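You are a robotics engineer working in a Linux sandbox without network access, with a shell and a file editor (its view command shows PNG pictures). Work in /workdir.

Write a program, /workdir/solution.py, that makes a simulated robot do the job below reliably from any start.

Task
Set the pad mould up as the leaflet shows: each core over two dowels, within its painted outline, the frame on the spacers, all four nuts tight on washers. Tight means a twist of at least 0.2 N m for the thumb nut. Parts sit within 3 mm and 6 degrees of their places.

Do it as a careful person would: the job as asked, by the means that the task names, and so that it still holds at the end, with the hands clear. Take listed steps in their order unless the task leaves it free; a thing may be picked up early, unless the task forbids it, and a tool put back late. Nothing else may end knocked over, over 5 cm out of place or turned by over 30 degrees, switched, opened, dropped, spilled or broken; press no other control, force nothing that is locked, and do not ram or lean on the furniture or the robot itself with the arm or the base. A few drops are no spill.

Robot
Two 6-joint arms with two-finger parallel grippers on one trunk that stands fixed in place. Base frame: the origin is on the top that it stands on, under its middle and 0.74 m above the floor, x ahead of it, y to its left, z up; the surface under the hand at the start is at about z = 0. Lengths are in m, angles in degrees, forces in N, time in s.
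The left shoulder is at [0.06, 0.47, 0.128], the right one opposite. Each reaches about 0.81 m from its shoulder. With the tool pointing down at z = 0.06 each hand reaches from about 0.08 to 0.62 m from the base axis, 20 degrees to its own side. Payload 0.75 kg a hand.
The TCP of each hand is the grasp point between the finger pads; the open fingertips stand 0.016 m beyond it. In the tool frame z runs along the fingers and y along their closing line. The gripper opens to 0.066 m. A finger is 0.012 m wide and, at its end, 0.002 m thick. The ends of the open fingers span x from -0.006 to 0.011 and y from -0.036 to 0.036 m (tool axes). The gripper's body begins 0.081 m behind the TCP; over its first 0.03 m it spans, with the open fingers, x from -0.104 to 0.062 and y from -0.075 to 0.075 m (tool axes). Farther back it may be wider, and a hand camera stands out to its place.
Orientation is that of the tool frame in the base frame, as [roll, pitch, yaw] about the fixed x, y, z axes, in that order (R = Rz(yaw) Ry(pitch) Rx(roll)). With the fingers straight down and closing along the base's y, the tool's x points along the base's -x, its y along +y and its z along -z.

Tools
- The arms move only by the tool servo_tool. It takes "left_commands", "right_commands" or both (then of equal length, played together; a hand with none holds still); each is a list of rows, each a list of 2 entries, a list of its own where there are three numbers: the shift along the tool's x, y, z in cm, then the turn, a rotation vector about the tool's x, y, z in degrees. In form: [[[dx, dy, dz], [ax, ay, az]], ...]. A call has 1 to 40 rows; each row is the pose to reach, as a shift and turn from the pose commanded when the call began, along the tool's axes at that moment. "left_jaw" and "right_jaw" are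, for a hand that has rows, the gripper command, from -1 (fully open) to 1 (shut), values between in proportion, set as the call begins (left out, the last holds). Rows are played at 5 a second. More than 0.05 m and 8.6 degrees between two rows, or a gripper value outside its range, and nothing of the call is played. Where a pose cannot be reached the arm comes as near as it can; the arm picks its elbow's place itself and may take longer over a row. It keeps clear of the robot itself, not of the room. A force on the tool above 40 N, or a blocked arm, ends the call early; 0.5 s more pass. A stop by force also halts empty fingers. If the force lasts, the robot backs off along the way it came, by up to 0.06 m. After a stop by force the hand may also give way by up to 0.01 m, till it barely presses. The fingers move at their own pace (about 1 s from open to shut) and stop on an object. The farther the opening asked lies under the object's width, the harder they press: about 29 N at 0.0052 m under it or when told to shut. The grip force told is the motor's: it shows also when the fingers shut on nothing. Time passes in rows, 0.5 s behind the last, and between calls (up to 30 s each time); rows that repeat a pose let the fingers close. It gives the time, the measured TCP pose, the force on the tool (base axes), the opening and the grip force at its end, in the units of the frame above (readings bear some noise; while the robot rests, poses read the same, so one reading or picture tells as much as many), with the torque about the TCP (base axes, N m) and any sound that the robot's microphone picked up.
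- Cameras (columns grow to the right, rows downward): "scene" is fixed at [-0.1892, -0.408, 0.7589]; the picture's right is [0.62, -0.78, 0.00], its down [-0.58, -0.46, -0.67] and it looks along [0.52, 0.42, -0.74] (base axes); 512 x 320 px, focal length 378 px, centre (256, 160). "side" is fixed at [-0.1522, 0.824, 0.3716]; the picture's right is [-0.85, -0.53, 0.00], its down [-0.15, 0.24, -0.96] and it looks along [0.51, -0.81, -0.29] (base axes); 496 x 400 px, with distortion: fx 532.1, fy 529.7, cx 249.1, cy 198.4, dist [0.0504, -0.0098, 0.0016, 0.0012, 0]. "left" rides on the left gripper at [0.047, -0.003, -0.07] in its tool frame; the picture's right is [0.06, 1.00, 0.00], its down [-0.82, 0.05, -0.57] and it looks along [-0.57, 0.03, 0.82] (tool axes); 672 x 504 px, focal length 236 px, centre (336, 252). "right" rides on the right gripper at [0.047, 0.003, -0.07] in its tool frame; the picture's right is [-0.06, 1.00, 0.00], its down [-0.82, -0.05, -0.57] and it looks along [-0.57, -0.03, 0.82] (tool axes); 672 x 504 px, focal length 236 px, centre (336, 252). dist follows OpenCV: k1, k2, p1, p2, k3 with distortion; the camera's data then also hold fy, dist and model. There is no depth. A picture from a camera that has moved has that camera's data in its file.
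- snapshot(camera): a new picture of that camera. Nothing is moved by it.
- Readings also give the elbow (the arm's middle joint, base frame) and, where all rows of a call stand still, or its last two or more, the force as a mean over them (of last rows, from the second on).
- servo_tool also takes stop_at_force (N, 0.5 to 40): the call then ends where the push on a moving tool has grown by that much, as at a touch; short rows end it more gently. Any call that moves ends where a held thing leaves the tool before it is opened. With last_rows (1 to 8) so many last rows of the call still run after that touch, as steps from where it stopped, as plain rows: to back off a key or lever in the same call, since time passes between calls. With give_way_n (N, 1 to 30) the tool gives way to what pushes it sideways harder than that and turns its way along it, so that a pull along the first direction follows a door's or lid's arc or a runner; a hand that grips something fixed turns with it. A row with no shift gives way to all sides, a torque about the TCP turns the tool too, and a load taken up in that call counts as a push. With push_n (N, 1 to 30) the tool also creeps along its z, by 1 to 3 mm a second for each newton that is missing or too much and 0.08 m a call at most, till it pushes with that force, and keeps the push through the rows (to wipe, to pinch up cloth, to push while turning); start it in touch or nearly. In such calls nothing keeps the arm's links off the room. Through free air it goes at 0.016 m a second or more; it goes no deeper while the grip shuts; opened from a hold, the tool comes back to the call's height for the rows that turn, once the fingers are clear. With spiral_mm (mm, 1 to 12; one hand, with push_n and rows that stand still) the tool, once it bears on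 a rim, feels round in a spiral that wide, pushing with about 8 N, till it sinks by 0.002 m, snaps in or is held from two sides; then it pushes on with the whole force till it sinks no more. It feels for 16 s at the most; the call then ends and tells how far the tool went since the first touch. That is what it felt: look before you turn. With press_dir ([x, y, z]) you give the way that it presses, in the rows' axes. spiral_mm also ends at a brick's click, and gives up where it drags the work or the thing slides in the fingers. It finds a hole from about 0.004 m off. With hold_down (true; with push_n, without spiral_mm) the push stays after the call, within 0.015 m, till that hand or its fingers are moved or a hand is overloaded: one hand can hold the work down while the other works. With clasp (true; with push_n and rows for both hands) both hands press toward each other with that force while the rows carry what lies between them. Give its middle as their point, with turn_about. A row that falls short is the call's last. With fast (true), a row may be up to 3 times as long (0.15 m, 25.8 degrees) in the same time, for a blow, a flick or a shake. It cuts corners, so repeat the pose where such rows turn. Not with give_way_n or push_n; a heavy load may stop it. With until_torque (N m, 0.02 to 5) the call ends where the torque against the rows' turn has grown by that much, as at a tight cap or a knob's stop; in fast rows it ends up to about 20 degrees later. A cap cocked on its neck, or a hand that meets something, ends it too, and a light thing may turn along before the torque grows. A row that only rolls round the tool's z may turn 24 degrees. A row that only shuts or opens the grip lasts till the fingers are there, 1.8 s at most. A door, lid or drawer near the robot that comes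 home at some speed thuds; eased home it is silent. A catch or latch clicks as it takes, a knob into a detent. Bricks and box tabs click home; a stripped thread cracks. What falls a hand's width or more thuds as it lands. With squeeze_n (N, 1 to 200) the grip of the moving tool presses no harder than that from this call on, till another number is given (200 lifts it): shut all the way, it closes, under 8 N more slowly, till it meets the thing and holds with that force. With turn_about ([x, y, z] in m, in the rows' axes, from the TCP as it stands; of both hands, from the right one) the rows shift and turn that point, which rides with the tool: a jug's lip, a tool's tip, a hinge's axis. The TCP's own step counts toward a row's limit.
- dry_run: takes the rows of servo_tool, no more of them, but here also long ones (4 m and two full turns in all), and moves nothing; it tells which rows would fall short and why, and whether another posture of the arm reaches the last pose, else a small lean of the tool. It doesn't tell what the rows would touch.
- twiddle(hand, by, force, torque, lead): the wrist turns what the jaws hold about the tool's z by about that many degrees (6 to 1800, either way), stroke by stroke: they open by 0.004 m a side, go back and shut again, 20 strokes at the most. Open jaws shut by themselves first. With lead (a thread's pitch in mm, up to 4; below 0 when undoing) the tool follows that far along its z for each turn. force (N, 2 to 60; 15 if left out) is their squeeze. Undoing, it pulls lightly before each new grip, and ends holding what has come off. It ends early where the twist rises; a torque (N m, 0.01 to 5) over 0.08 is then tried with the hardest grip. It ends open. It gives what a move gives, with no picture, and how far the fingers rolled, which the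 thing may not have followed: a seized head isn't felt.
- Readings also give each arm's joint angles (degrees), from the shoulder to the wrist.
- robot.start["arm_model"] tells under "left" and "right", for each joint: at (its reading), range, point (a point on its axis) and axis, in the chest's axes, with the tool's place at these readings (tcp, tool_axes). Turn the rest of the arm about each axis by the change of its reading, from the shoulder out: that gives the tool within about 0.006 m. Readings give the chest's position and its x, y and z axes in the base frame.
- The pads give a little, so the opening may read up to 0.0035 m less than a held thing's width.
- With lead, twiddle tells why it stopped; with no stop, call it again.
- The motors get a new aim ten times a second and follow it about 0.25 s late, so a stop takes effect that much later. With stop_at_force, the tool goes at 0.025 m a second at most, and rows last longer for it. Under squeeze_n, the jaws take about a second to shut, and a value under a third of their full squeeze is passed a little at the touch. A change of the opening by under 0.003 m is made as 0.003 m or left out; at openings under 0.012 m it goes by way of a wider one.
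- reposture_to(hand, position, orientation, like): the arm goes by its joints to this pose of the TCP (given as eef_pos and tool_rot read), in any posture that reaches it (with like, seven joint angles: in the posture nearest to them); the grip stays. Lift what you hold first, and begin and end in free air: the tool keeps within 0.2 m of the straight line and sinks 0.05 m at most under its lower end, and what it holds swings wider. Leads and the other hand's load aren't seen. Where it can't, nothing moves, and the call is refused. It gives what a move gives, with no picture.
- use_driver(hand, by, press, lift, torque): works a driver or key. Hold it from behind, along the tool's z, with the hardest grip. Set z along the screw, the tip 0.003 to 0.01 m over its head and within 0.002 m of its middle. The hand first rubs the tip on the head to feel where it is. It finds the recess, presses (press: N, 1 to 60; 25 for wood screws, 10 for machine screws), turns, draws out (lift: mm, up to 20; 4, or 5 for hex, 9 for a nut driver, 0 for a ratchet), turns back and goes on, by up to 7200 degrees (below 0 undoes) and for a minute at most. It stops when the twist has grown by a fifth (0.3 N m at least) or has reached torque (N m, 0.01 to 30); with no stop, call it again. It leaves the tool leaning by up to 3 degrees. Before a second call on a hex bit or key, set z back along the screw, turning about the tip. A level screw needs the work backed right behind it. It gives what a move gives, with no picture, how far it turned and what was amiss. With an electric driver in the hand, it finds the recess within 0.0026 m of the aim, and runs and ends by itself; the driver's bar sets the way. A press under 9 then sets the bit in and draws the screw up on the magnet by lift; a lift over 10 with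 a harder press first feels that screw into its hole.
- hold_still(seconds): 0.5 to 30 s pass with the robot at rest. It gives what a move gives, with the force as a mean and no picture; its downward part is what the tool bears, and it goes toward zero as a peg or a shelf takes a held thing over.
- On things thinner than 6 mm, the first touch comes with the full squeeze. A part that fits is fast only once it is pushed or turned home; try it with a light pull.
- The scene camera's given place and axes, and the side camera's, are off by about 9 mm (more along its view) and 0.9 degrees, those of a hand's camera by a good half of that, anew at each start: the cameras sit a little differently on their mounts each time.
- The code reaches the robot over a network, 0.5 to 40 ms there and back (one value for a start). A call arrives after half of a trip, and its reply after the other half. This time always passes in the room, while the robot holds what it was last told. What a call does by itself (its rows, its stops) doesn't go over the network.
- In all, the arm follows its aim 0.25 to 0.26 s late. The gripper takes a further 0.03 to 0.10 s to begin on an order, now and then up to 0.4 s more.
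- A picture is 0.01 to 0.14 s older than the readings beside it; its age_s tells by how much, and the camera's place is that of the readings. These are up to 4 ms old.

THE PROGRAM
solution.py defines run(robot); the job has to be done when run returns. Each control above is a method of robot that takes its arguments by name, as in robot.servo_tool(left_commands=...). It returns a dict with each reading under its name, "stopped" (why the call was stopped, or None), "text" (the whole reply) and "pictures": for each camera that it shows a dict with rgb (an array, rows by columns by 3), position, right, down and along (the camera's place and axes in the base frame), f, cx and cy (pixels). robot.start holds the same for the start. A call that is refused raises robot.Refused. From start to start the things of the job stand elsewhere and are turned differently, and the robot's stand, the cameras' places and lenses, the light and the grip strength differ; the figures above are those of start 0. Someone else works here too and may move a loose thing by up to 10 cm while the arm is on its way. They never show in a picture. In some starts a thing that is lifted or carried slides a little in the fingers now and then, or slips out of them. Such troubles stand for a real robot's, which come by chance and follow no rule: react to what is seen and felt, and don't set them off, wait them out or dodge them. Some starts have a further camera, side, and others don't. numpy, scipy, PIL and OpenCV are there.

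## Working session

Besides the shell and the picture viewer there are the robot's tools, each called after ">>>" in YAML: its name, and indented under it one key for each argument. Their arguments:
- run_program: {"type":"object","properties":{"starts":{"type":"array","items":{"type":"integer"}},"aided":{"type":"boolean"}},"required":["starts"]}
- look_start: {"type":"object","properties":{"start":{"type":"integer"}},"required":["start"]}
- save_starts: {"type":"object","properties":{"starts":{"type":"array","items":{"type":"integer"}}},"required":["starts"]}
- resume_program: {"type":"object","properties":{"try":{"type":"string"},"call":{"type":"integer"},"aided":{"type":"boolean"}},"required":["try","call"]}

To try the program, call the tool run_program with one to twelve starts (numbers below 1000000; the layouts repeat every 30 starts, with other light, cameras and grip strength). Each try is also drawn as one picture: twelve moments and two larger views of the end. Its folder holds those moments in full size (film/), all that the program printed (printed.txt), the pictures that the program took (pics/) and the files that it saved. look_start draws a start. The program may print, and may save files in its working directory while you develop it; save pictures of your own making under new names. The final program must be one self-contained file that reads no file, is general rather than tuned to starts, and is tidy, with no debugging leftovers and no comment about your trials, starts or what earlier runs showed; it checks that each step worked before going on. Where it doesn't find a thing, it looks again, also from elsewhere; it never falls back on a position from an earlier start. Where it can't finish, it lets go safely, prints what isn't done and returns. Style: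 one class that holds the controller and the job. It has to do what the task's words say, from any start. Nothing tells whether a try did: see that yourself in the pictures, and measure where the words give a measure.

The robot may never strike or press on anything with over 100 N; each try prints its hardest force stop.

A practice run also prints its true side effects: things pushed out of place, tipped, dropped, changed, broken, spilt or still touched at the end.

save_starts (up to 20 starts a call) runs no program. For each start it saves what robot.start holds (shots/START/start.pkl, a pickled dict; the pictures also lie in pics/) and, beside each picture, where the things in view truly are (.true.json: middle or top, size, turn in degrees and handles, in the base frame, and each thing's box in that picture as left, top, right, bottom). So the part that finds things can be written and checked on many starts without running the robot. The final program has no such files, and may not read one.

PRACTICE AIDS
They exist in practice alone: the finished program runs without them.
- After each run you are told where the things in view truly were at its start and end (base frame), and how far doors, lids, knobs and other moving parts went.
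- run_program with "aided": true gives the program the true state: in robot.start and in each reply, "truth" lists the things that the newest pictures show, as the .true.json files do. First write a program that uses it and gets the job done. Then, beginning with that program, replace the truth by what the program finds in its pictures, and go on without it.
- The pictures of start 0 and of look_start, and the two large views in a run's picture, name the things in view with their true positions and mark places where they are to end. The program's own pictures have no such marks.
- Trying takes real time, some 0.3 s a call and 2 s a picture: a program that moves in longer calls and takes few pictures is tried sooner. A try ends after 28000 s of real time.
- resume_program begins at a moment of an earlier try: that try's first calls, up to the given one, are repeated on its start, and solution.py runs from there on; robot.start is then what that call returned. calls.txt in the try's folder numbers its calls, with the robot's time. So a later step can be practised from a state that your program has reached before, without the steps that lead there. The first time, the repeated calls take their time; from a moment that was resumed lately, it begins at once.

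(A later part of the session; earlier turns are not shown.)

```bash
cd /workdir && cat src/g_handle.py
```

```text
    # ------------------------------------------------------------------------------ handling

    def lower(self, arm, goal, heights, point, speed=0.04):
        """Comes down on a pose in stages, so that the joints' lag is learnt on the way."""
        for height in heights:
            self.glide(arm, shifted(goal, UP * height), speed, rest=1)
        return self.settle(arm, shifted(goal, UP * heights[-1]), point=point)

    def sink(self, arm, stance, height, press=0.0):
        """Moves down to this height over the stance, in touch with things. Gives the height reached."""
        if not self.drive(arm, self.paced(arm, self.straight(arm, shifted(stance, UP * height)), 0.02), press, rest=1):
            raise Trouble(f"the {arm.name} arm stopped: {self.stop}")
        self.note('  sink', '%.1f' % (height / MM), (self.tool(arm) - stance)[:3, 3] / MM, self.reply[arm.name + '_wrist_force'])
        return (self.tool(arm) - stance)[2, 3]

    def rise(self, arm, height):
        self.follow(arm, self.paced(arm, limited(self.straight(arm, shifted(self.tool(arm), UP * height))), 0.06), rest=1)

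    def make_room(self, arm):
        other = self.left if arm is self.right else self.right
        if other.side * self.tool(other)[1, 3] < 0.3:
            self.park(other)

    def hover(self, arm, T, width=None):
        """Goes as near to a pose as the arm's reach allows."""
        self.make_room(arm)
        self.travel(arm, self.tool(arm, limited(self.joints(arm, T))), width=width)

    def lose(self, thing, why):
        """Gives up what is known of a thing, so that it is looked for."""
        self.forget(thing)
        self.astray.append(thing)
        return Trouble(f"the {thing.kind.name} {why}")

    def gripping(self, arm, kind):
        return -4 * MM < arm.width - kind.width < 2.5 * MM

    def pick(self, arm, thing, grasp):
        """Takes the thing up by this tool pose."""
        kind, hold = thing.kind, inv(thing.pose) @ grasp
        thing.failed.append((arm.name, grasp))
        self.hover(arm, shifted(grasp, UP * HOVER), FULL_OPEN)
        if not self.relocate(self.look(arm), thing, 0.8 * LEAST_MATCH):
            raise self.lose(thing, "isn't where it was")
        grasp = thing.pose @ hold
        self.grip(arm, self.opening(kind))
        clear = max(moved(thing.pose, kind.cloud)[:, 2].max() + 3 * MM - moved(grasp, [3 * MM, 0, 0.016])[2], 6 * MM)
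        self.lower(arm, grasp, [clear + 8 * MM, clear], PINCH)
        self.glide(arm, grasp, 0.03, rest=1)
        miss = self.settle(arm, grasp, 1.2 * MM, PINCH, 3, 0.8 * MM)
        self.grip(arm, 0)
        self.note('  at grasp', miss / MM, 'width', arm.width / MM)
        if not self.gripping(arm, kind):
            raise self.lose(thing, "isn't between the fingers")
        arm.load, arm.held = thing, self.centred(kind, inv(self.tool(arm)) @ thing.pose)
        self.measure_load(arm, self.look(arm), carried=False)
        if kind.round and arm.match < 0.17:
            arm.load = None
            raise self.lose(thing, "isn't what the fingers hold")
        self.rise(arm, HOVER)

    def centred(self, kind, held):
        """The pose in the hand after the jaws have squared and centred the thing."""
        middle = held[:3, 3] if kind.round else moved(held, moved(kind.grasps[0], PINCH))
        axis, squared = (held[:3, 2], [1, 0, 1]) if kind.round else (held[:3, 0], [0, 1, 0])
        square = turn(np.cross(axis, unit(axis * squared)))
        return pose(middle * [1, 0, 1], square) @ pose(-middle) @ held

    def measure_load(self, arm, view, carried=True):
        """Checks that the thing is in the hand, and measures how it sits there. Carried, it may have slid."""
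        kind, tool = arm.load.kind, self.tool(arm, view.q)
        if not self.gripping(arm, kind):
            raise Trouble(f"the {kind.name} has slipped out of the fingers")

        def fitted(x, z=0, pitch=0, loose=1):
            pinch = tool @ pose(PINCH + np.array([x, 0, z]) * MM, about(1, pitch * DEG))
            spread = ([1.5 * MM, 0.2 * MM, loose ** 2 * 0.4 * MM, 0.004, loose * 0.03, 0.004] if kind.round
                      else [loose * 2 * MM, MM, loose * MM, 0.02, loose * 0.05, 0.05])
            return fit([view], kind.close_edges, pinch @ pose(-PINCH) @ arm.held, spread, (3 + 2 * loose, 3, 2), pinch)

        def slide(found):
            return twist(inv(tool @ pose(PINCH)) @ found.pose @ inv(arm.held) @ pose(PINCH)) / [MM, MM, MM, DEG, DEG, DEG]

        found = max(map(fitted, [0] if carried else [0, -2.5, 2.5]), key=lambda found: found.score)
        if carried and (found.score < arm.match - 0.2 or norm(slide(found) / [1, 1, 1, 3, 3, 3]) > 1.2):
            other = max((fitted(x, z, pitch, 2) for x in (-4, 0, 4) for z in (-2, 2, 6) for pitch in (-24, -12, 0, 12, 24)),
                        key=lambda other: other.score)
            self.note('  slide?', '%.2f %.2f %.2f' % (arm.match, found.score, other.score), slide(found), slide(other))
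            found = other if other.score > found.score + 0.15 else found
        self.note('  in hand', '%.2f' % found.score, slide(found), 'w %.1f' % (arm.width / MM))
        self.shown(view, [(tool @ arm.held, kind.close_edges), (found.pose, kind.close_edges)])
        arm.match = found.score
        if found.score > 0.3:
            arm.held = inv(tool) @ found.pose

    def let_go(self, arm, T):
        thing = arm.load
        self.grip(arm, self.opening(thing.kind))
        arm.load, thing.pose = None, T
        self.rise(arm, HOVER)

    def set_down(self, arm, rest):
        thing = arm.load
        for final in (False, True):
            cost, poses = self.stances(arm, thing, rest, inv(arm.held)[None], slack=True)
            if not np.isfinite(cost.min()):
                raise Trouble(f"the {thing.kind.name} can't be set down as planned")
            goal = poses[np.argmin(cost), 0]
            if not final:
                self.hover(arm, shifted(goal, UP * HOVER))
                self.measure_load(arm, self.look(arm))
        self.lower(arm, goal, [0.012, 4 * MM], PINCH)
        self.sink(arm, goal, -1 * MM, 1)
        thing.failed = []
        self.let_go(arm, shifted(rest, (self.tool(arm) @ arm.held - rest)[:3, 3] * [1, 1, 0]))

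    # ------------------------------------------------------------------------------ building

    def sight_mould(self, view, goal):
        """The pose of a place of the mould as this view shows it. Notes where the base is now."""
        arm, framed = view.arm, bool(self.known(FRAME, True))
        load = [Record(kind=arm.load.kind, pose=self.tool(arm, view.q) @ arm.held)] if arm.load else []
        parts = [thing for thing in self.things if thing.placed and thing.kind is not FRAME]
        top = reposed(FRAME.edges(UP), pose(UP * 18 * MM)) if framed else BASE.edges(UP)
        found = fit([without(view, load + parts)], lambda eye: top, self.base.pose, [2 * MM, 2 * MM, 1.5 * MM, 0.005, 0.005, 0.01], (7, 4, 2))
        self.note('  mould %d %.2f' % (found.count, found.share), (found.pose @ goal.pose - self.base.pose @ goal.pose)[:3, 3] / MM)
        self.shown(view, [(found.pose, top)])
        if found.count < 0.5 * found.total - 2:
            self.mould_lost = True
            raise Trouble("the mould isn't seen where it was")
        self.move_base(found.pose)
        if goal.guide:
            near = fit([without(view, load)], goal.guide, found.pose, [0.6 * MM, 0.6 * MM, 0, 0, 0, 0], (3, 2))
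            self.note('  guide %d %.2f' % (near.count, near.share), (near.pose - found.pose)[:3, 3] / MM)
            self.shown(view, [(near.pose, goal.guide)])
            found = near if near.count > 9 and near.share > 0.6 else found
        return found.pose @ goal.pose

    def move_base(self, T):
        shift = flat(*T[:2, 3], BASE.rise, heading(T)) @ inv(self.base.pose)
        for thing in self.things:
            if thing.placed or thing is self.base:
                thing.pose = shift @ thing.pose

    def insert(self, arm, goal):
        """Lowers the held thing into its place, feeling round for it if need be, and lets go."""
        thing, kind = arm.load, goal.kind
        for _ in range(3):
            cost, poses = self.goal_stances(arm, thing, goal, inv(arm.held)[None], slack=True)
            if not np.isfinite(cost.min()):
                raise Trouble(f"the {kind.name} can't be put in as it is held")
            k, held = np.argmin(cost), arm.held
            self.hover(arm, shifted(poses[k, 0], UP * (goal.depth + 0.04)))
            view = self.look(arm)
            self.measure_load(arm, view)
            if norm(twist(inv(held) @ arm.held) / [1, 1, 1, 25, 25, 25]) < 4 * MM:
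                break
        spare = (poses[k, 0] - self.base.pose @ goal.pose @ kind.symmetries[k] @ inv(held))[2, 3]
        seat = self.sight_mould(view, goal) @ kind.symmetries[k]
        stance = seat @ inv(arm.held)
        tip = moved(inv(stance), seat[:3, 3] - UP * kind.rise)
        self.lower(arm, stance, goal.depth + np.array([0.03, 0.02, 8 * MM]), tip)
        for offset in SEARCH:
            aim = shifted(stance, about(2, heading(stance)) @ offset)
            miss = self.lower(arm, aim, [goal.depth + 3 * MM], tip, 0.02)
            self.note('  over', offset / MM, miss / MM)
            if self.sink(arm, aim, goal.depth - 4 * MM, 3) < goal.depth - 2.3 * MM:
                break
        else:
            raise Trouble(f"the {kind.name} doesn't go into its place")
        aim = shifted(aim, (moved(self.tool(arm), tip) - moved(aim, tip)) * [1, 1, 0])
        if kind is not NUT and not any(self.sink(arm, aim, spare + 0.5 * MM, press) < spare + 6 * MM for press in (0, 5)):
            raise Trouble(f"the {kind.name} sticks on its way down")
        thing.placed, self.filled[goal] = True, thing
        self.let_go(arm, self.base.pose @ goal.pose)

    def confirm(self, arm, goal):
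        """Looks, from several sides if need be, whether the part is in its place. Gives its height over it."""
        kind = goal.kind
        spread = [0.4 * MM, 0.4 * MM, 1.5 * MM, 0.02, 0.02, 0] if kind.round else [MM, MM, 1.5 * MM, 0.01, 0.01, 0.02]
        heights = np.linspace(0, NUT_SEAT - goal.pose[2, 3], 3) if kind is NUT else [0]
        self.grip(arm, FULL_OPEN)
        for distance in (None, 0.12, 0.15):
            seat = (self.base.pose @ goal.pose)[:3, 3]
            if distance or norm(self.tool(arm)[:3, 3] - seat) > 0.1:
                self.vantage(arm, seat, distance or 0.1)
            view = self.look(arm)
            seat, clear = self.sight_mould(view, goal), view if kind is NUT else self.unmasked(view, [])
            found = max((fit([clear], kind.close_edges, shifted(seat, UP * height), spread, (4, 3, 2)) for height in heights),
                        key=lambda found: found.score)
            self.note('  seated', kind.name, '%.2f' % found.score, twist(inv(seat) @ found.pose) / [MM, MM, MM, DEG, DEG, DEG])
            self.shown(view, [(found.pose, kind.close_edges)])
            if found.score > LEAST_MATCH:
                return (found.pose - seat)[2, 3]
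        raise self.lose(self.filled.pop(goal), "isn't in its place")

    def turning(self, arm, start, centre, angles, drop=0.0):
        """Joint angles that turn the tool clockwise round an upright axis, from one angle to another."""
        n = int(np.ceil(abs(angles[1] - angles[0]) / (7.8 * DEG))) + 1
        share = np.r_[np.arange(n - 1) + 0.6, n - 1] / (n - 1)
        poses = pose(centre - UP * drop * share[:, None], about(2, -np.interp(share, [0, 1], angles))) @ pose(-centre) @ start
        return limited(self.joints(arm, poses))

    def between_jaws(self, arm, centre):
        """The nut's middle, corrected by where the shut jaws have drawn the hand."""
        T = self.tool(arm)
        return centre + 0.7 * T[:3, 1] * [1, 1, 0] * (T[:3, 1] @ (T[:3, 3] - centre))

    def wrench(self, arm, start, centre, sweep):
        """Twists the held nut in short steps. Gives 2 if it holds against the torque stop, 1 if against the whole grip.

        A nut that doesn't follow forces the jaws apart with its facets.
        """
        widths, torques = [arm.width], []
        for angle in np.arange(0, min(sweep, 60 * DEG) - DEG, 12 * DEG):
            if not self.drive(arm, self.turning(arm, start, centre, (angle, angle + 12 * DEG)), until_torque=TWIST):
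                self.note('  wrench', self.stop[:60])
                return 2 if "torque" in self.stop else 1
            widths.append(arm.width)
            torques.append(self.reply[arm.name + '_ft_torque'][2])
        self.note('  wrench', np.array(widths) / MM, torques, (moved(self.tool(arm), FIRM_PINCH) - centre) / MM)
        return int((widths - np.minimum.accumulate(widths)).max() > 0.25 * MM)

    def tighten(self, goal):
        """Runs the nut down, stroke by stroke, and twists it till it has held again and again."""
        nut, drop = self.filled[goal], goal.pose[2, 3] - NUT_SEAT
        seat = shifted(self.base.pose @ goal.pose, -UP * drop)
        arm, start, sweep = self.plan_stroke(nut, seat)
        axes, hold, height = start[:3, :3], (start - seat)[:3, 3], (nut.pose - seat)[2, 3]
        self.note('TIGHTEN', arm.name, 'tilt %.0f sweep %.0f' % (np.arccos(-start[2, 2]) / DEG, sweep / DEG))
        self.hover(arm, shifted(start, UP * (height + HOVER)), FULL_OPEN)
        centre = self.sight_mould(self.look(arm), goal)[:3, 3] - UP * drop
        self.grip(arm, self.opening(NUT))
        start, down, held = pose(centre + hold + UP * height, axes), False, 0
        self.lower(arm, start, [0.02, 0.012], PINCH)
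        for k in range(int(9 * 2 * np.pi / sweep) + 10):
            miss = self.settle(arm, start, (0.8 if down else 1.2) * MM, PINCH, 3, 1.2 * MM)
            self.grip(arm, 0)
            if not self.gripping(arm, NUT):
                raise Trouble("the fingers missed the nut")
            shift = self.between_jaws(arm, centre) - centre
            start, centre = shifted(start, shift), centre + shift
            if down:
                proof = self.wrench(arm, start, centre, sweep)
                down, held = proof > 0, held + proof if proof else 0
            else:
                path = self.turning(arm, start, centre, (0, sweep), min(THREAD_PITCH * sweep / (2 * np.pi), height))
                down = not self.drive(arm, path, 2 * (k == 0), until_torque=0.1 if height < 2.5 * MM else TWIST)
                centre = centre if down else self.between_jaws(arm, centre)
            turned = (heading(start) - heading(self.tool(arm)) + 0.3) % (2 * np.pi) - 0.3
            self.note('  stroke', miss / MM, shift[:2] / MM, 'h %.1f turned %.0f' % (height / MM, turned / DEG), self.reply[arm.name + '_ft_torque'][2], 'w %.1f' % (arm.width / MM), down, held)
            self.grip(arm, self.opening(NUT))
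            height = max(height - THREAD_PITCH * turned / (2 * np.pi) * (not held), 0)
            nut.pose = shifted(seat, UP * height)
            if held >= 5:
                break
            start = pose(centre - UP * 2.5 * MM, axes) @ pose(-FIRM_PINCH) if down else pose(centre + hold + UP * height, axes)
            self.follow(arm, self.turning(arm, start, centre, (turned, 0)), rest=1)
        self.rise(arm, HOVER)
        if min(height, drop + self.confirm(arm, goal)) > 3.5 * MM or held < 5:
            raise Trouble("the nut isn't down and tight")
        self.tight.add(goal)

    def put_aside(self, arm, goal):
        """Sets the held thing down, to be taken anew."""
        thing, hold = arm.load, inv(arm.held)[None]
        rest = self.relay(arm, thing, hold, np.zeros(1), self.goal_costs(thing, goal))[2]
        if rest is None and np.isfinite(self.stances(arm, thing, thing.pose, hold, slack=True)[0].min()):
            rest = thing.pose
        if rest is not None:
            return self.set_down(arm, rest)
        yaw, tilt = np.array(np.meshgrid(np.arange(0, 360, 15), np.arange(-30, 31, 10))).reshape(2, -1) * DEG
        axes, spheres, blocks, options = pointing(yaw, tilt), self.spheres(arm), self.obstacles(), []
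        for spot in self.spots(thing, arm):
            T = pose(spot - axes @ arm.held[:3, 3], axes)
            T = shifted(T, UP * (spot[2] + 2 * MM - (moved(T, spheres[:, :3])[..., 2] - spheres[:, 3]).min(1))[:, None])
            good = within_reach(self.joints(arm, T), 3 * DEG) & (self.clearance(T, spheres, blocks) > MM)
            options += [(abs(lean) - 2 * (one @ arm.held)[2, 2], one) for lean, one in zip(tilt[good], T[good])]
        if not options:
            raise Trouble(f"there is no room to set the {thing.kind.name} down")
        T = min(options, key=lambda option: option[0])[1]
        self.hover(arm, shifted(T, UP * HOVER))
        self.lower(arm, T, [0.012, 0], PINCH)
        self.let_go(arm, T @ arm.held)
        raise self.lose(thing, "had to be laid down askew")

    def free_hands(self):
        """After a step that went wrong: notes what has been lost, and lifts the hands clear."""
        for arm in self.arms:
            if arm.load and not self.gripping(arm, arm.load.kind):
                thing, arm.load = arm.load, None
                thing.pose = self.tool(arm) @ arm.held
                self.lose(thing, "has dropped")
            if self.clearance(self.tool(arm)[None], self.spheres(arm), self.obstacles())[0] < 0.012:
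                if not arm.load:
                    self.grip(arm, min(arm.width + 9 * MM, FULL_OPEN))
                self.rise(arm, HOVER)

    def find_mould(self):
        """Finds the mould anew after it has been moved."""
        kind, z = (FRAME, 18 * MM) if self.known(FRAME, True) else (BASE, 0)
        middle = self.base.pose[:3, 3]
        for arm in sorted(self.arms, key=lambda arm: arm.load is not None):
            if not arm.load:
                self.grip(arm, FULL_OPEN)
            views = self.survey(arm, middle[0] + np.array([-0.05, 0.05]), middle[1] + np.array([-0.05, 0.05]), 0.27)
            found = views and self.search_large(views, kind, middle[2] + z, np.repeat(middle[:2], 2) + np.array([-1, 1, -1, 1]) * 0.13)
            if found:
                self.note('MOULD', (found.pose - self.base.pose)[:3, 3] / MM)
                self.mould_lost = False
                return self.move_base(found.pose)
        raise Trouble("the mould can't be found")

    def take_stock(self, kind):
        """Looks for what has gone astray, and for a thing of this kind if none is known."""
        while self.astray and not any(arm.load for arm in self.arms):
            thing = self.astray.pop()
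            if self.missing(thing.kind):
                self.look_for(thing.kind, [(*thing.pose[:2, 3], 0.12)], 0.17)
        near = [(*thing.pose[:2, 3], 0.22) for thing in self.missed if thing.kind is kind][-1:]
        table = [(0.3, y, 0.28) for y in (-0.24, 0.08, 0.38)[::1 if kind.round else -1]]
        for areas, distance in (near, 0.19), (table, 0.17), (table, 0.2):
            if not self.known(kind):
                self.look_for(kind, areas, distance)
        if not self.known(kind):
            raise Stuck(f"no {kind.name} can be found")

    def install(self, goal):
        """Fills a place of the mould, trying again after whatever goes wrong."""
        kind, arm, tries = goal.kind, self.left, 0
        for _ in range(16):
            try:
                self.free_hands()
                if self.mould_lost:
                    self.find_mould()
                if goal in self.filled:
                    self.confirm(arm, goal)
                    return self.tighten(goal) if kind is NUT and goal not in self.tight else None
                self.take_stock(kind)
                arm = next((arm for arm in self.arms if arm.load), None)
                if arm is None:
                    arm, thing, grasp, rest = self.plan(self.known(kind), goal)
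                    self.note('PICK', kind.name, arm.name, thing.pose[:3, 3] / MM, 'tilt %.0f' % (np.arccos(-grasp[2, 2]) / DEG), '' if rest is None else rest[:3, 3] / MM)
                    tries = 0
                    self.pick(arm, thing, grasp)
                    if rest is not None:
                        self.set_down(arm, rest)
                        continue
                tries += 1
                if tries > 2:
                    self.put_aside(arm, goal)
                else:
                    self.insert(arm, goal)
            except Trouble as trouble:
                self.note('TROUBLE', trouble)
                print(f"Trying again: {trouble}.")
        raise Stuck(f"a {kind.name} couldn't be put in")

    def withdraw(self, goal):
        """Sets down whatever is still held, and takes both hands clear of the mould."""
        for arm in self.arms:
            with suppress(Trouble):
                self.free_hands()
                if arm.load:
                    self.put_aside(arm, goal)
        for arm in self.arms:
            with suppress(Trouble):
                self.park(arm)

    def work(self):
        """Does the job stage by stage, and looks each stage over before the next one covers it."""
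        goal = None
        try:
            self.get_bearings()
            self.state("s0.pkl")
            for _, stage in groupby(PLACES, lambda goal: goal.kind):
                stage = list(stage)
                for goal in stage + stage[:-1]:
                    self.install(goal)
                    self.state("p%d.pkl" % PLACES.index(goal), True)
            print("The mould is set up.")
        except (Trouble, Stuck) as error:
            undone = Counter(goal.kind.name for goal in PLACES if goal not in (self.tight if goal.kind is NUT else self.filled))
            print(f"Giving up: {error}. Not done: " + ", ".join(f"{count} x {name}" for name, count in undone.items()) + ".")
        self.withdraw(goal)


def run(robot):
    MouldSetter(robot).work()
```

```bash
cd /workdir && cat src/d_job.py; cat dev/q2.py dev/ed.py
```

```text
# ---------------------------------------------------------------------------------- the job

HOVER = 0.04
RELAY_COST = 3.5
TWIST = 0.3
LEAST_MATCH = 0.3
SEARCH = [r * MM * np.array([np.cos(a * DEG), np.sin(a * DEG), 0])
          for r, angles in ((0, (0, 0)), (1.6, (0, 180, 60, 240, 120, 300)), (3, (0, 180, 45, 225, 135, 315, 90, 270))) for a in angles]


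class Trouble(Exception):
    """A step went wrong."""


class Stuck(Exception):
    """The job can't go on."""


class MouldSetter:
    """Drives both arms and does the job."""

    def __init__(self, robot):
        self.robot = robot
        self.left, self.right = self.arms = [self.new_arm(name) for name in ("left", "right")]
        self.read(robot.start)
        for arm in self.arms:
            arm.aim = forward(arm.q, arm.shoulder)
        self.marks, self.things, self.missed, self.astray, self.filled = [], [], [], [], {}
        self.base, self.mould_lost, self.tight = None, False, set()
        self.leaflet = Record(kind=LEAFLET, pose=self.leaning_leaflet(0.45, 0.1))
        self.fixtures = [solid((4000, 4000, 1000), (0, 0, -1000), flat=True), solid((120, 120, 600), (-10, 0, 0), True)]
        self.fixtures += [solid((width, width, height), (*arm.shoulder[:2] / MM, 0), True)
                          for arm in self.arms for width, height in ((225, 25), (180, 170))]

    def new_arm(self, name):
        start = self.robot.start
        return Record(name=name, side=1 if name == "left" else -1,
                      shoulder=np.add(start["arm_model"][name]["point"][1], start["chest position"]),
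                      mount=CAMERA_MOUNT[name], faults=np.zeros(len(FAULT_SPREAD)), load=None,
                      lag=np.c_[np.zeros(6), JOINT_PLAY, np.full(6, -2.7 * DEG)],
                      lag_spread=np.tile(np.diag([0.5, 0.1, 0.5]) ** 2, (6, 1, 1)))

    # ------------------------------------------------------------------------------ moving

    def read(self, reply):
        self.reply = reply
        for arm in self.arms:
            axes = Rotation.from_euler("xyz", reply[arm.name + "_tool_rot"], degrees=True).as_matrix()
            arm.q = backward(pose(reply[arm.name + "_eef_pos"], axes), arm.shoulder)
            arm.width = reply[arm.name + "_width"]

    def tool(self, arm, q=None):
        return true_tool(arm.q if q is None else q, arm.shoulder, arm.faults)

    def joints(self, arm, T):
        return joints_for(T, arm.shoulder, arm.faults)

    def send(self, arm, aims, **options):
        """Plays commanded tool poses, one a row. Tells whether all of them ran."""
        for first in range(0, len(aims), 40):
            part = aims[first:first + 40]
            rows = (twist(inv(arm.aim) @ part).reshape(-1, 2, 3) * [[100], [1 / DEG]]).tolist()
            try:
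                self.read(self.robot.servo_tool(**{arm.name + "_commands": rows}, **options))
            except self.robot.Refused as refusal:
                raise Trouble(f"a move was refused: {refusal}") from None
            arm.aim = part[-1]
            if self.reply["stopped"] or "out of reach" in self.reply["text"]:
                self.stop = self.reply["stopped"] or "out of reach"
                self.anchor(arm)
                return False
        return True

    def anchor(self, arm):
        """Makes the commanded pose known again, after a call that has changed it by itself."""
        arm.aim = forward(arm.q + (arm.lag * lag_terms(arm.q, 0)).sum(-1), arm.shoulder)
        with suppress(self.robot.Refused):
            self.read(self.robot.reposture_to(
                hand=arm.name, position=arm.aim[:3, 3].tolist(), like=self.reply[arm.name + "_joint angles"],
                orientation=Rotation.from_matrix(arm.aim[:3, :3]).as_euler("xyz", degrees=True).tolist()))

    def drive(self, arm, path, press=0.0, rest=0, **options):
        """Follows a path of joint angles, leading each joint by its sag and by its friction's play.

        press is a downward force that is built up along the way.
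        """
        begin = arm.q
        steps = np.diff(path, axis=0, prepend=[begin])
        sense = np.clip(steps / (np.abs(steps).max(1, keepdims=True) + 1e-9)
                        * np.abs(path[-1] - begin).max() / (0.08 * DEG), -1, 1)
        aims = path + (arm.lag * lag_terms(path, sense)).sum(-1)
        if press:
            rise = (self.tool(arm, path[-1] + 1e-4 * np.eye(6))[:, 2, 3] - self.tool(arm, path[-1])[2, 3]) / 1e-4
            aims -= np.linspace(0, press, len(path) + 1)[1:, None] * rise / JOINT_STIFFNESS
        aims = forward(np.vstack([aims] + [aims[-1]] * rest), arm.shoulder)
        return self.send(arm, aims, **options)

    def learn_lag(self, arm, begin, sense):
        """Updates each joint's sag and play from where a free move has left it."""
        travelled = (arm.q - begin) / DEG
        lag, terms = backward(arm.aim, arm.shoulder) - arm.q, lag_terms(arm.q, sense)
        for j, (h, spread) in enumerate(zip(terms, arm.lag_spread)):
            spread += np.diag([min(0.03 + 0.015 * norm(travelled), 0.5), 0.01, 0]) ** 2
            if abs(travelled[j]) > 0.15 and sense[j]:
                noise = min(0.1 + 0.01 * abs(travelled[j]), 0.25) * max(50 * DEG / arm.q[2], 1) ** 2
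                gain = spread @ h / (h @ spread @ h + noise ** 2)
                arm.lag[j] += gain * np.clip(lag[j] - h @ arm.lag[j], -1.5 * DEG, 1.5 * DEG)
                spread -= np.outer(gain, h @ spread)
            else:
                slack, play = lag[j] - h[::2] @ arm.lag[j, ::2], abs(arm.lag[j, 1] * lag_terms(arm.q, 1)[j, 1])
                arm.lag[j, 0] += slack - np.clip(slack, -play, play)

    def follow(self, arm, path, rest=0):
        """A move through free air."""
        begin = arm.q
        if not self.drive(arm, path, rest=rest):
            raise Trouble(f"the {arm.name} arm stopped: {self.stop}")
        self.learn_lag(arm, begin, np.sign(path[-1] - (path[-2] if len(path) > 1 else begin)))

    def paced(self, arm, path, speed):
        """Points along a path of joint angles, one a row, that start and end gently."""
        T = forward(path, arm.shoulder)
        hops = twist(inv(T[:-1]) @ T[1:])
        rows = np.maximum(norm(hops[:, :3], axis=1) / (0.2 * speed), norm(hops[:, 3:], axis=1) / (min(speed, 0.16) * 45 * DEG))
        rows = np.r_[0, np.cumsum(rows + 1e-9)]
        n = int(np.ceil(rows[-1] + min(rows[-1], 2)))
        beat = np.minimum(np.minimum(np.arange(n) + 1, n - np.arange(n)), 2) - 0.5
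        beat = np.minimum(beat, 1) * np.where(np.arange(n) == n - 1, 0.6, 1)
        at = np.cumsum(beat) / beat.sum() * rows[-1]
        return np.stack([np.interp(at, rows, joint) for joint in path.T], 1)

    def straight(self, arm, goal):
        """Joint angles along the straight line from the tool to a pose."""
        T = self.tool(arm)
        return self.joints(arm, T @ step(np.linspace(0, 1, 12)[:, None] * twist(inv(T) @ goal)))

    def glide(self, arm, goal, speed=0.08, rest=0):
        self.follow(arm, self.paced(arm, self.straight(arm, goal), speed), rest)

    def settle(self, arm, goal, tolerance=0.6 * MM, point=(0, 0, 0), tries=5, height=1.5 * MM):
        """Nudges the arm till a point of the tool is level with its place at the goal. Gives the miss."""
        for k in range(tries + 1):
            miss = moved(self.tool(arm), point) - moved(goal, point)
            if k == tries or (norm(miss[:2]) < tolerance and abs(miss[2]) < height):
                return miss
            self.glide(arm, goal, 0.02, rest=1)

    def grip(self, arm, width, **options):
        jaw = {arm.name + "_jaw": float(np.clip(1 - 2 * width / FULL_OPEN, -1, 1))}
        self.send(arm, arm.aim[None], **jaw, **options)

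    def known(self, kind, placed=False):
        return [thing for thing in self.things if thing.kind is kind and thing.placed == placed]

    def obstacles(self, ignore=()):
        """The solids of everything known that isn't in a hand."""
        skipped = [*ignore, self.left.load, self.right.load]
        return self.fixtures + [Record(pose=thing.pose @ part.pose, half=part.half, round=part.round, flat=part.flat)
                                for thing in [self.leaflet, *self.things] if not any(thing is other for other in skipped)
                                for part in thing.kind.solids]

    def spheres(self, arm):
        """The hand and its load, as spheres in the tool's axes."""
        spheres = hand_spheres(arm.width)
        if arm.load:
            spheres = np.vstack([spheres, np.c_[moved(arm.held, arm.load.kind.spheres[:, :3]), arm.load.kind.spheres[:, 3]]])
        return spheres

    def clearance(self, T, spheres, blocks):
        """The least gap between spheres that ride with the tool, at each pose T, and the blocks."""
        centres = moved(T, spheres[:, :3])
        low, high = centres.min((0, 1)) - 0.08, centres.max((0, 1)) + 0.08
        gap = np.full(len(T), 0.04)
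        for solid in blocks:
            extent = np.abs(solid.pose[:3, :3]) @ solid.half
            if (solid.pose[:3, 3] + extent > low).all() and (solid.pose[:3, 3] - extent < high).all():
                gap = np.minimum(gap, (distance_to(solid, centres) - spheres[:, 3]).min(1))
        return gap

    def travel(self, arm, goal, speed=0.16, width=None):
        """Goes to a pose by the lowest arch that keeps the hand and its load clear of everything."""
        if width is not None and abs(arm.width - width) > 2 * MM:
            self.grip(arm, width)
        end, spheres, blocks = self.joints(arm, goal), self.spheres(arm), self.obstacles()
        s, options = np.linspace(0, 1, 41), []
        for height in (0, 0.03, 0.06, 0.1, 0.15):
            ramp = 0.25 if height else 0
            across = np.clip((s - 0.6 * ramp) / (1 - 1.2 * ramp), 0, 1)
            path = arm.q + across[:, None] * (end - arm.q)
            arch = height * np.minimum(np.minimum(s, 1 - s) / 0.25, 1)
            T = forward(path, arm.shoulder)
            span = norm(T[:, :3, 3] - HAND * T[:, :3, 2] - arm.shoulder, axis=1)
            tip = arch / span * np.clip((span - 0.3) / 0.2, 0, 1)
            rest = arch / FOREARM * np.clip((0.5 - span) / 0.2, 0, 1)
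            path[1:-1] = limited(path + np.c_[0 * s, -tip, -rest, 0 * s, tip + rest, 0 * s])[1:-1]
            gap = self.clearance(self.tool(arm, path), spheres, blocks)
            wanted = np.minimum(np.minimum(gap[0] - 2 * MM + 0.05 * s, gap[-1] - 2 * MM + 0.05 * (1 - s)), 0.022)
            options.append(((gap - wanted).min(), path))
            if options[-1][0] >= 0:
                break
        self.follow(arm, self.paced(arm, max(options, key=lambda option: option[0])[1], speed), rest=1)

    def park(self, arm):
        self.travel(arm, pose([0.37, arm.side * 0.41, 0.16], pointing(0, 0)))

    # ------------------------------------------------------------------------------ looking

    def view_of(self, arm, picture):
        view = Record(arm=arm, q=arm.q, width=arm.width, rgb=np.asarray(picture["rgb"], np.uint8),
                      f=picture["f"], centre=np.array([picture["cx"], picture["cy"]]) - 0.5)
        return self.placed(view)

    def placed(self, view):
        view.camera = self.tool(view.arm, view.q) @ view.arm.mount
        view.free = unhidden(view, view.arm.mount, view.width)
        return view

    def look(self, arm):
        return self.view_of(arm, self.robot.snapshot(camera=arm.name)["pictures"][arm.name])

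    def facing(self, arm, point, distance, axes):
        """Tool poses with these axes that show the point in the free part of the picture."""
        ray = arm.mount[:3, :3] @ unit(np.array([0, -0.58, 1]))
        return pose(point - axes @ (arm.mount[:3, 3] + distance * ray), axes)

    def find_mount(self, arm, views):
        """Finds where the camera sits on the hand, from the outline of the open fingers."""
        nominal = CAMERA_MOUNT[arm.name]
        edges = finger_edges(FULL_OPEN)
        edges[:, :3], edges[:, 3:6] = moved(inv(nominal), edges[:, :3]), edges[:, 3:6] @ nominal[:3, :3]
        rgb = np.mean([view.rgb for view in views], 0).astype(np.uint8)
        view = Record(rgb=rgb, f=views[0].f, centre=views[0].centre, camera=np.eye(4),
                      free=np.pad(np.ones(np.array(rgb.shape[:2]) - 8, bool), 4))
        shade = cv2.GaussianBlur(np.minimum(LINEAR[rgb].mean(2) ** (1 / GAMMA), 0.3), (0, 0), 2)
        shifts, few = np.mgrid[-16:17, -16:17, -16:17].reshape(3, -1).T[::2] * MM, edges[::3]
        normals = unit(project(view, few[:, :3] + 1e-4 * few[:, 3:6])[0] - project(view, few[:, :3])[0])[:, ::-1] * [-1, 1]
        pixels = project(view, few[:, :3] + shifts[:, None])[0]
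        score = (sample(shade, pixels + 3 * normals) - sample(shade, pixels - 3 * normals)).sum(1)
        fits = []
        for _ in range(4):
            shift = shifts[np.argmax(score)]
            score[norm(shifts - shift, axis=1) < 4 * MM] = -np.inf
            fits.append(fit([view], lambda eye: edges, pose(shift), [5 * MM] * 3 + [0.5 * DEG] * 3, (6, 4, 3, 2, 2)))
        arm.mount = nominal @ inv(max(fits, key=lambda found: found.score).pose)

    def mark(self, view, thing, found):
        """Notes a sighting of a level thing, for the arms' calibration."""
        spread = inv(found.information + np.diag([1e2] * 3 + [1] * 3)) * 0.3 + np.diag([0.4 * MM] * 3 + [0.1 * DEG] * 3) ** 2
        self.marks.append(Record(arm=view.arm, q=view.q, thing=thing, seen=inv(view.camera) @ found.pose,
                                 weight=inv(np.linalg.cholesky(spread))))

    def calibrate(self):
        """Fits the faults of both arms' readings, and the places of the things sighted, to the sightings."""
        things = list({id(mark.thing): mark.thing for mark in self.marks}.values())
        n, sets = len(FAULT_SPREAD), []
        for k, arm in enumerate(self.arms):
            marks = [mark for mark in self.marks if mark.arm is arm]
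            if marks:
                sets.append((k, arm, np.array([m.q for m in marks]), np.array([arm.mount @ m.seen for m in marks]),
                             np.array([m.weight for m in marks]),
                             [[thing is m.thing for thing in things].index(True) for m in marks]))

        def places(x):
            x = x[2 * n:].reshape(-1, 3) * 0.01
            return pose(np.c_[x[:, :2], [thing.pose[2, 3] for thing in things]], about(2, x[:, 2] * 10))

        def misfit(x):
            T, misses = places(x), [x[:2 * n], (x - start)[2 * n:] * 0.05]
            for k, arm, q, seen, weight, index in sets:
                tool = true_tool(q, arm.shoulder, x[k * n:k * n + n] * FAULT_SPREAD)
                miss = (weight @ twist(inv(tool @ seen) @ T[index])[..., None])[..., 0]
                misses.append((miss / (1 + (miss ** 2).sum(1, keepdims=True) / 50) ** 0.4).ravel())
            return np.concatenate(misses)

        start = np.concatenate([arm.faults / FAULT_SPREAD for arm in self.arms]
                               + [[*thing.pose[:2, 3] / 0.01, heading(thing.pose) * 10] for thing in things])
        x = least_squares(misfit, start, method="lm", ftol=1e-4).x
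        for k, arm in enumerate(self.arms):
            arm.faults = x[k * n:k * n + n] * FAULT_SPREAD
        for thing, T in zip(things, places(x)):
            thing.pose = T

from ld import *
import sys,time
def restored(f):
    J=Debug.__new__(Debug); J.restore(f); J.out=sys.stdout; J.robot=Record(n=0); return J
if __name__=='__main__':
  for s in (1,5,23):
    J=restored(f'/workdir/runs/013_start{s}/s0.pkl')
    for kind,places,z,depth in ((DOWEL,HOLES,0,.014),(SPACER,STUDS,.006,.035),(WASHER,STUDS,.021,.017),(NUT,STUDS,.031,.011)):
      for p in places:
        t=time.time()
        goal=Record(pose=J.base.pose@pose(p+UP*z),depth=depth)
        try:
            arm,th,g,rest=J.plan([x for x in J.things if x.kind is kind],goal)
            print(s,kind.name,arm.name,np.round(th.pose[:3,3]*1000),'tilt %.0f'%(np.arccos(-g[2,2])/DEG),None if rest is None else np.round(rest[:3,3]*1000),[round(float(c.min()),1) for c in J.goal_costs(th,goal)],'%.1fs'%(time.time()-t))
            J.things=[x for x in J.things if x is not th]
        except Trouble as e: print(s,e)
def edit(p,*pairs):
    p='/workdir/src/'+p; s=open(p).read()
    for a,b in pairs:
        assert a in s,(p,a); s=s.replace(a,b)
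    open(p,'w').write(s)
def between(p,a,b,new):
    p='/workdir/src/'+p; s=open(p).read(); i=s.index(a); j=s.index(b,i) if b else len(s)
    open(p,'w').write(s[:i]+new+s[j:])
```

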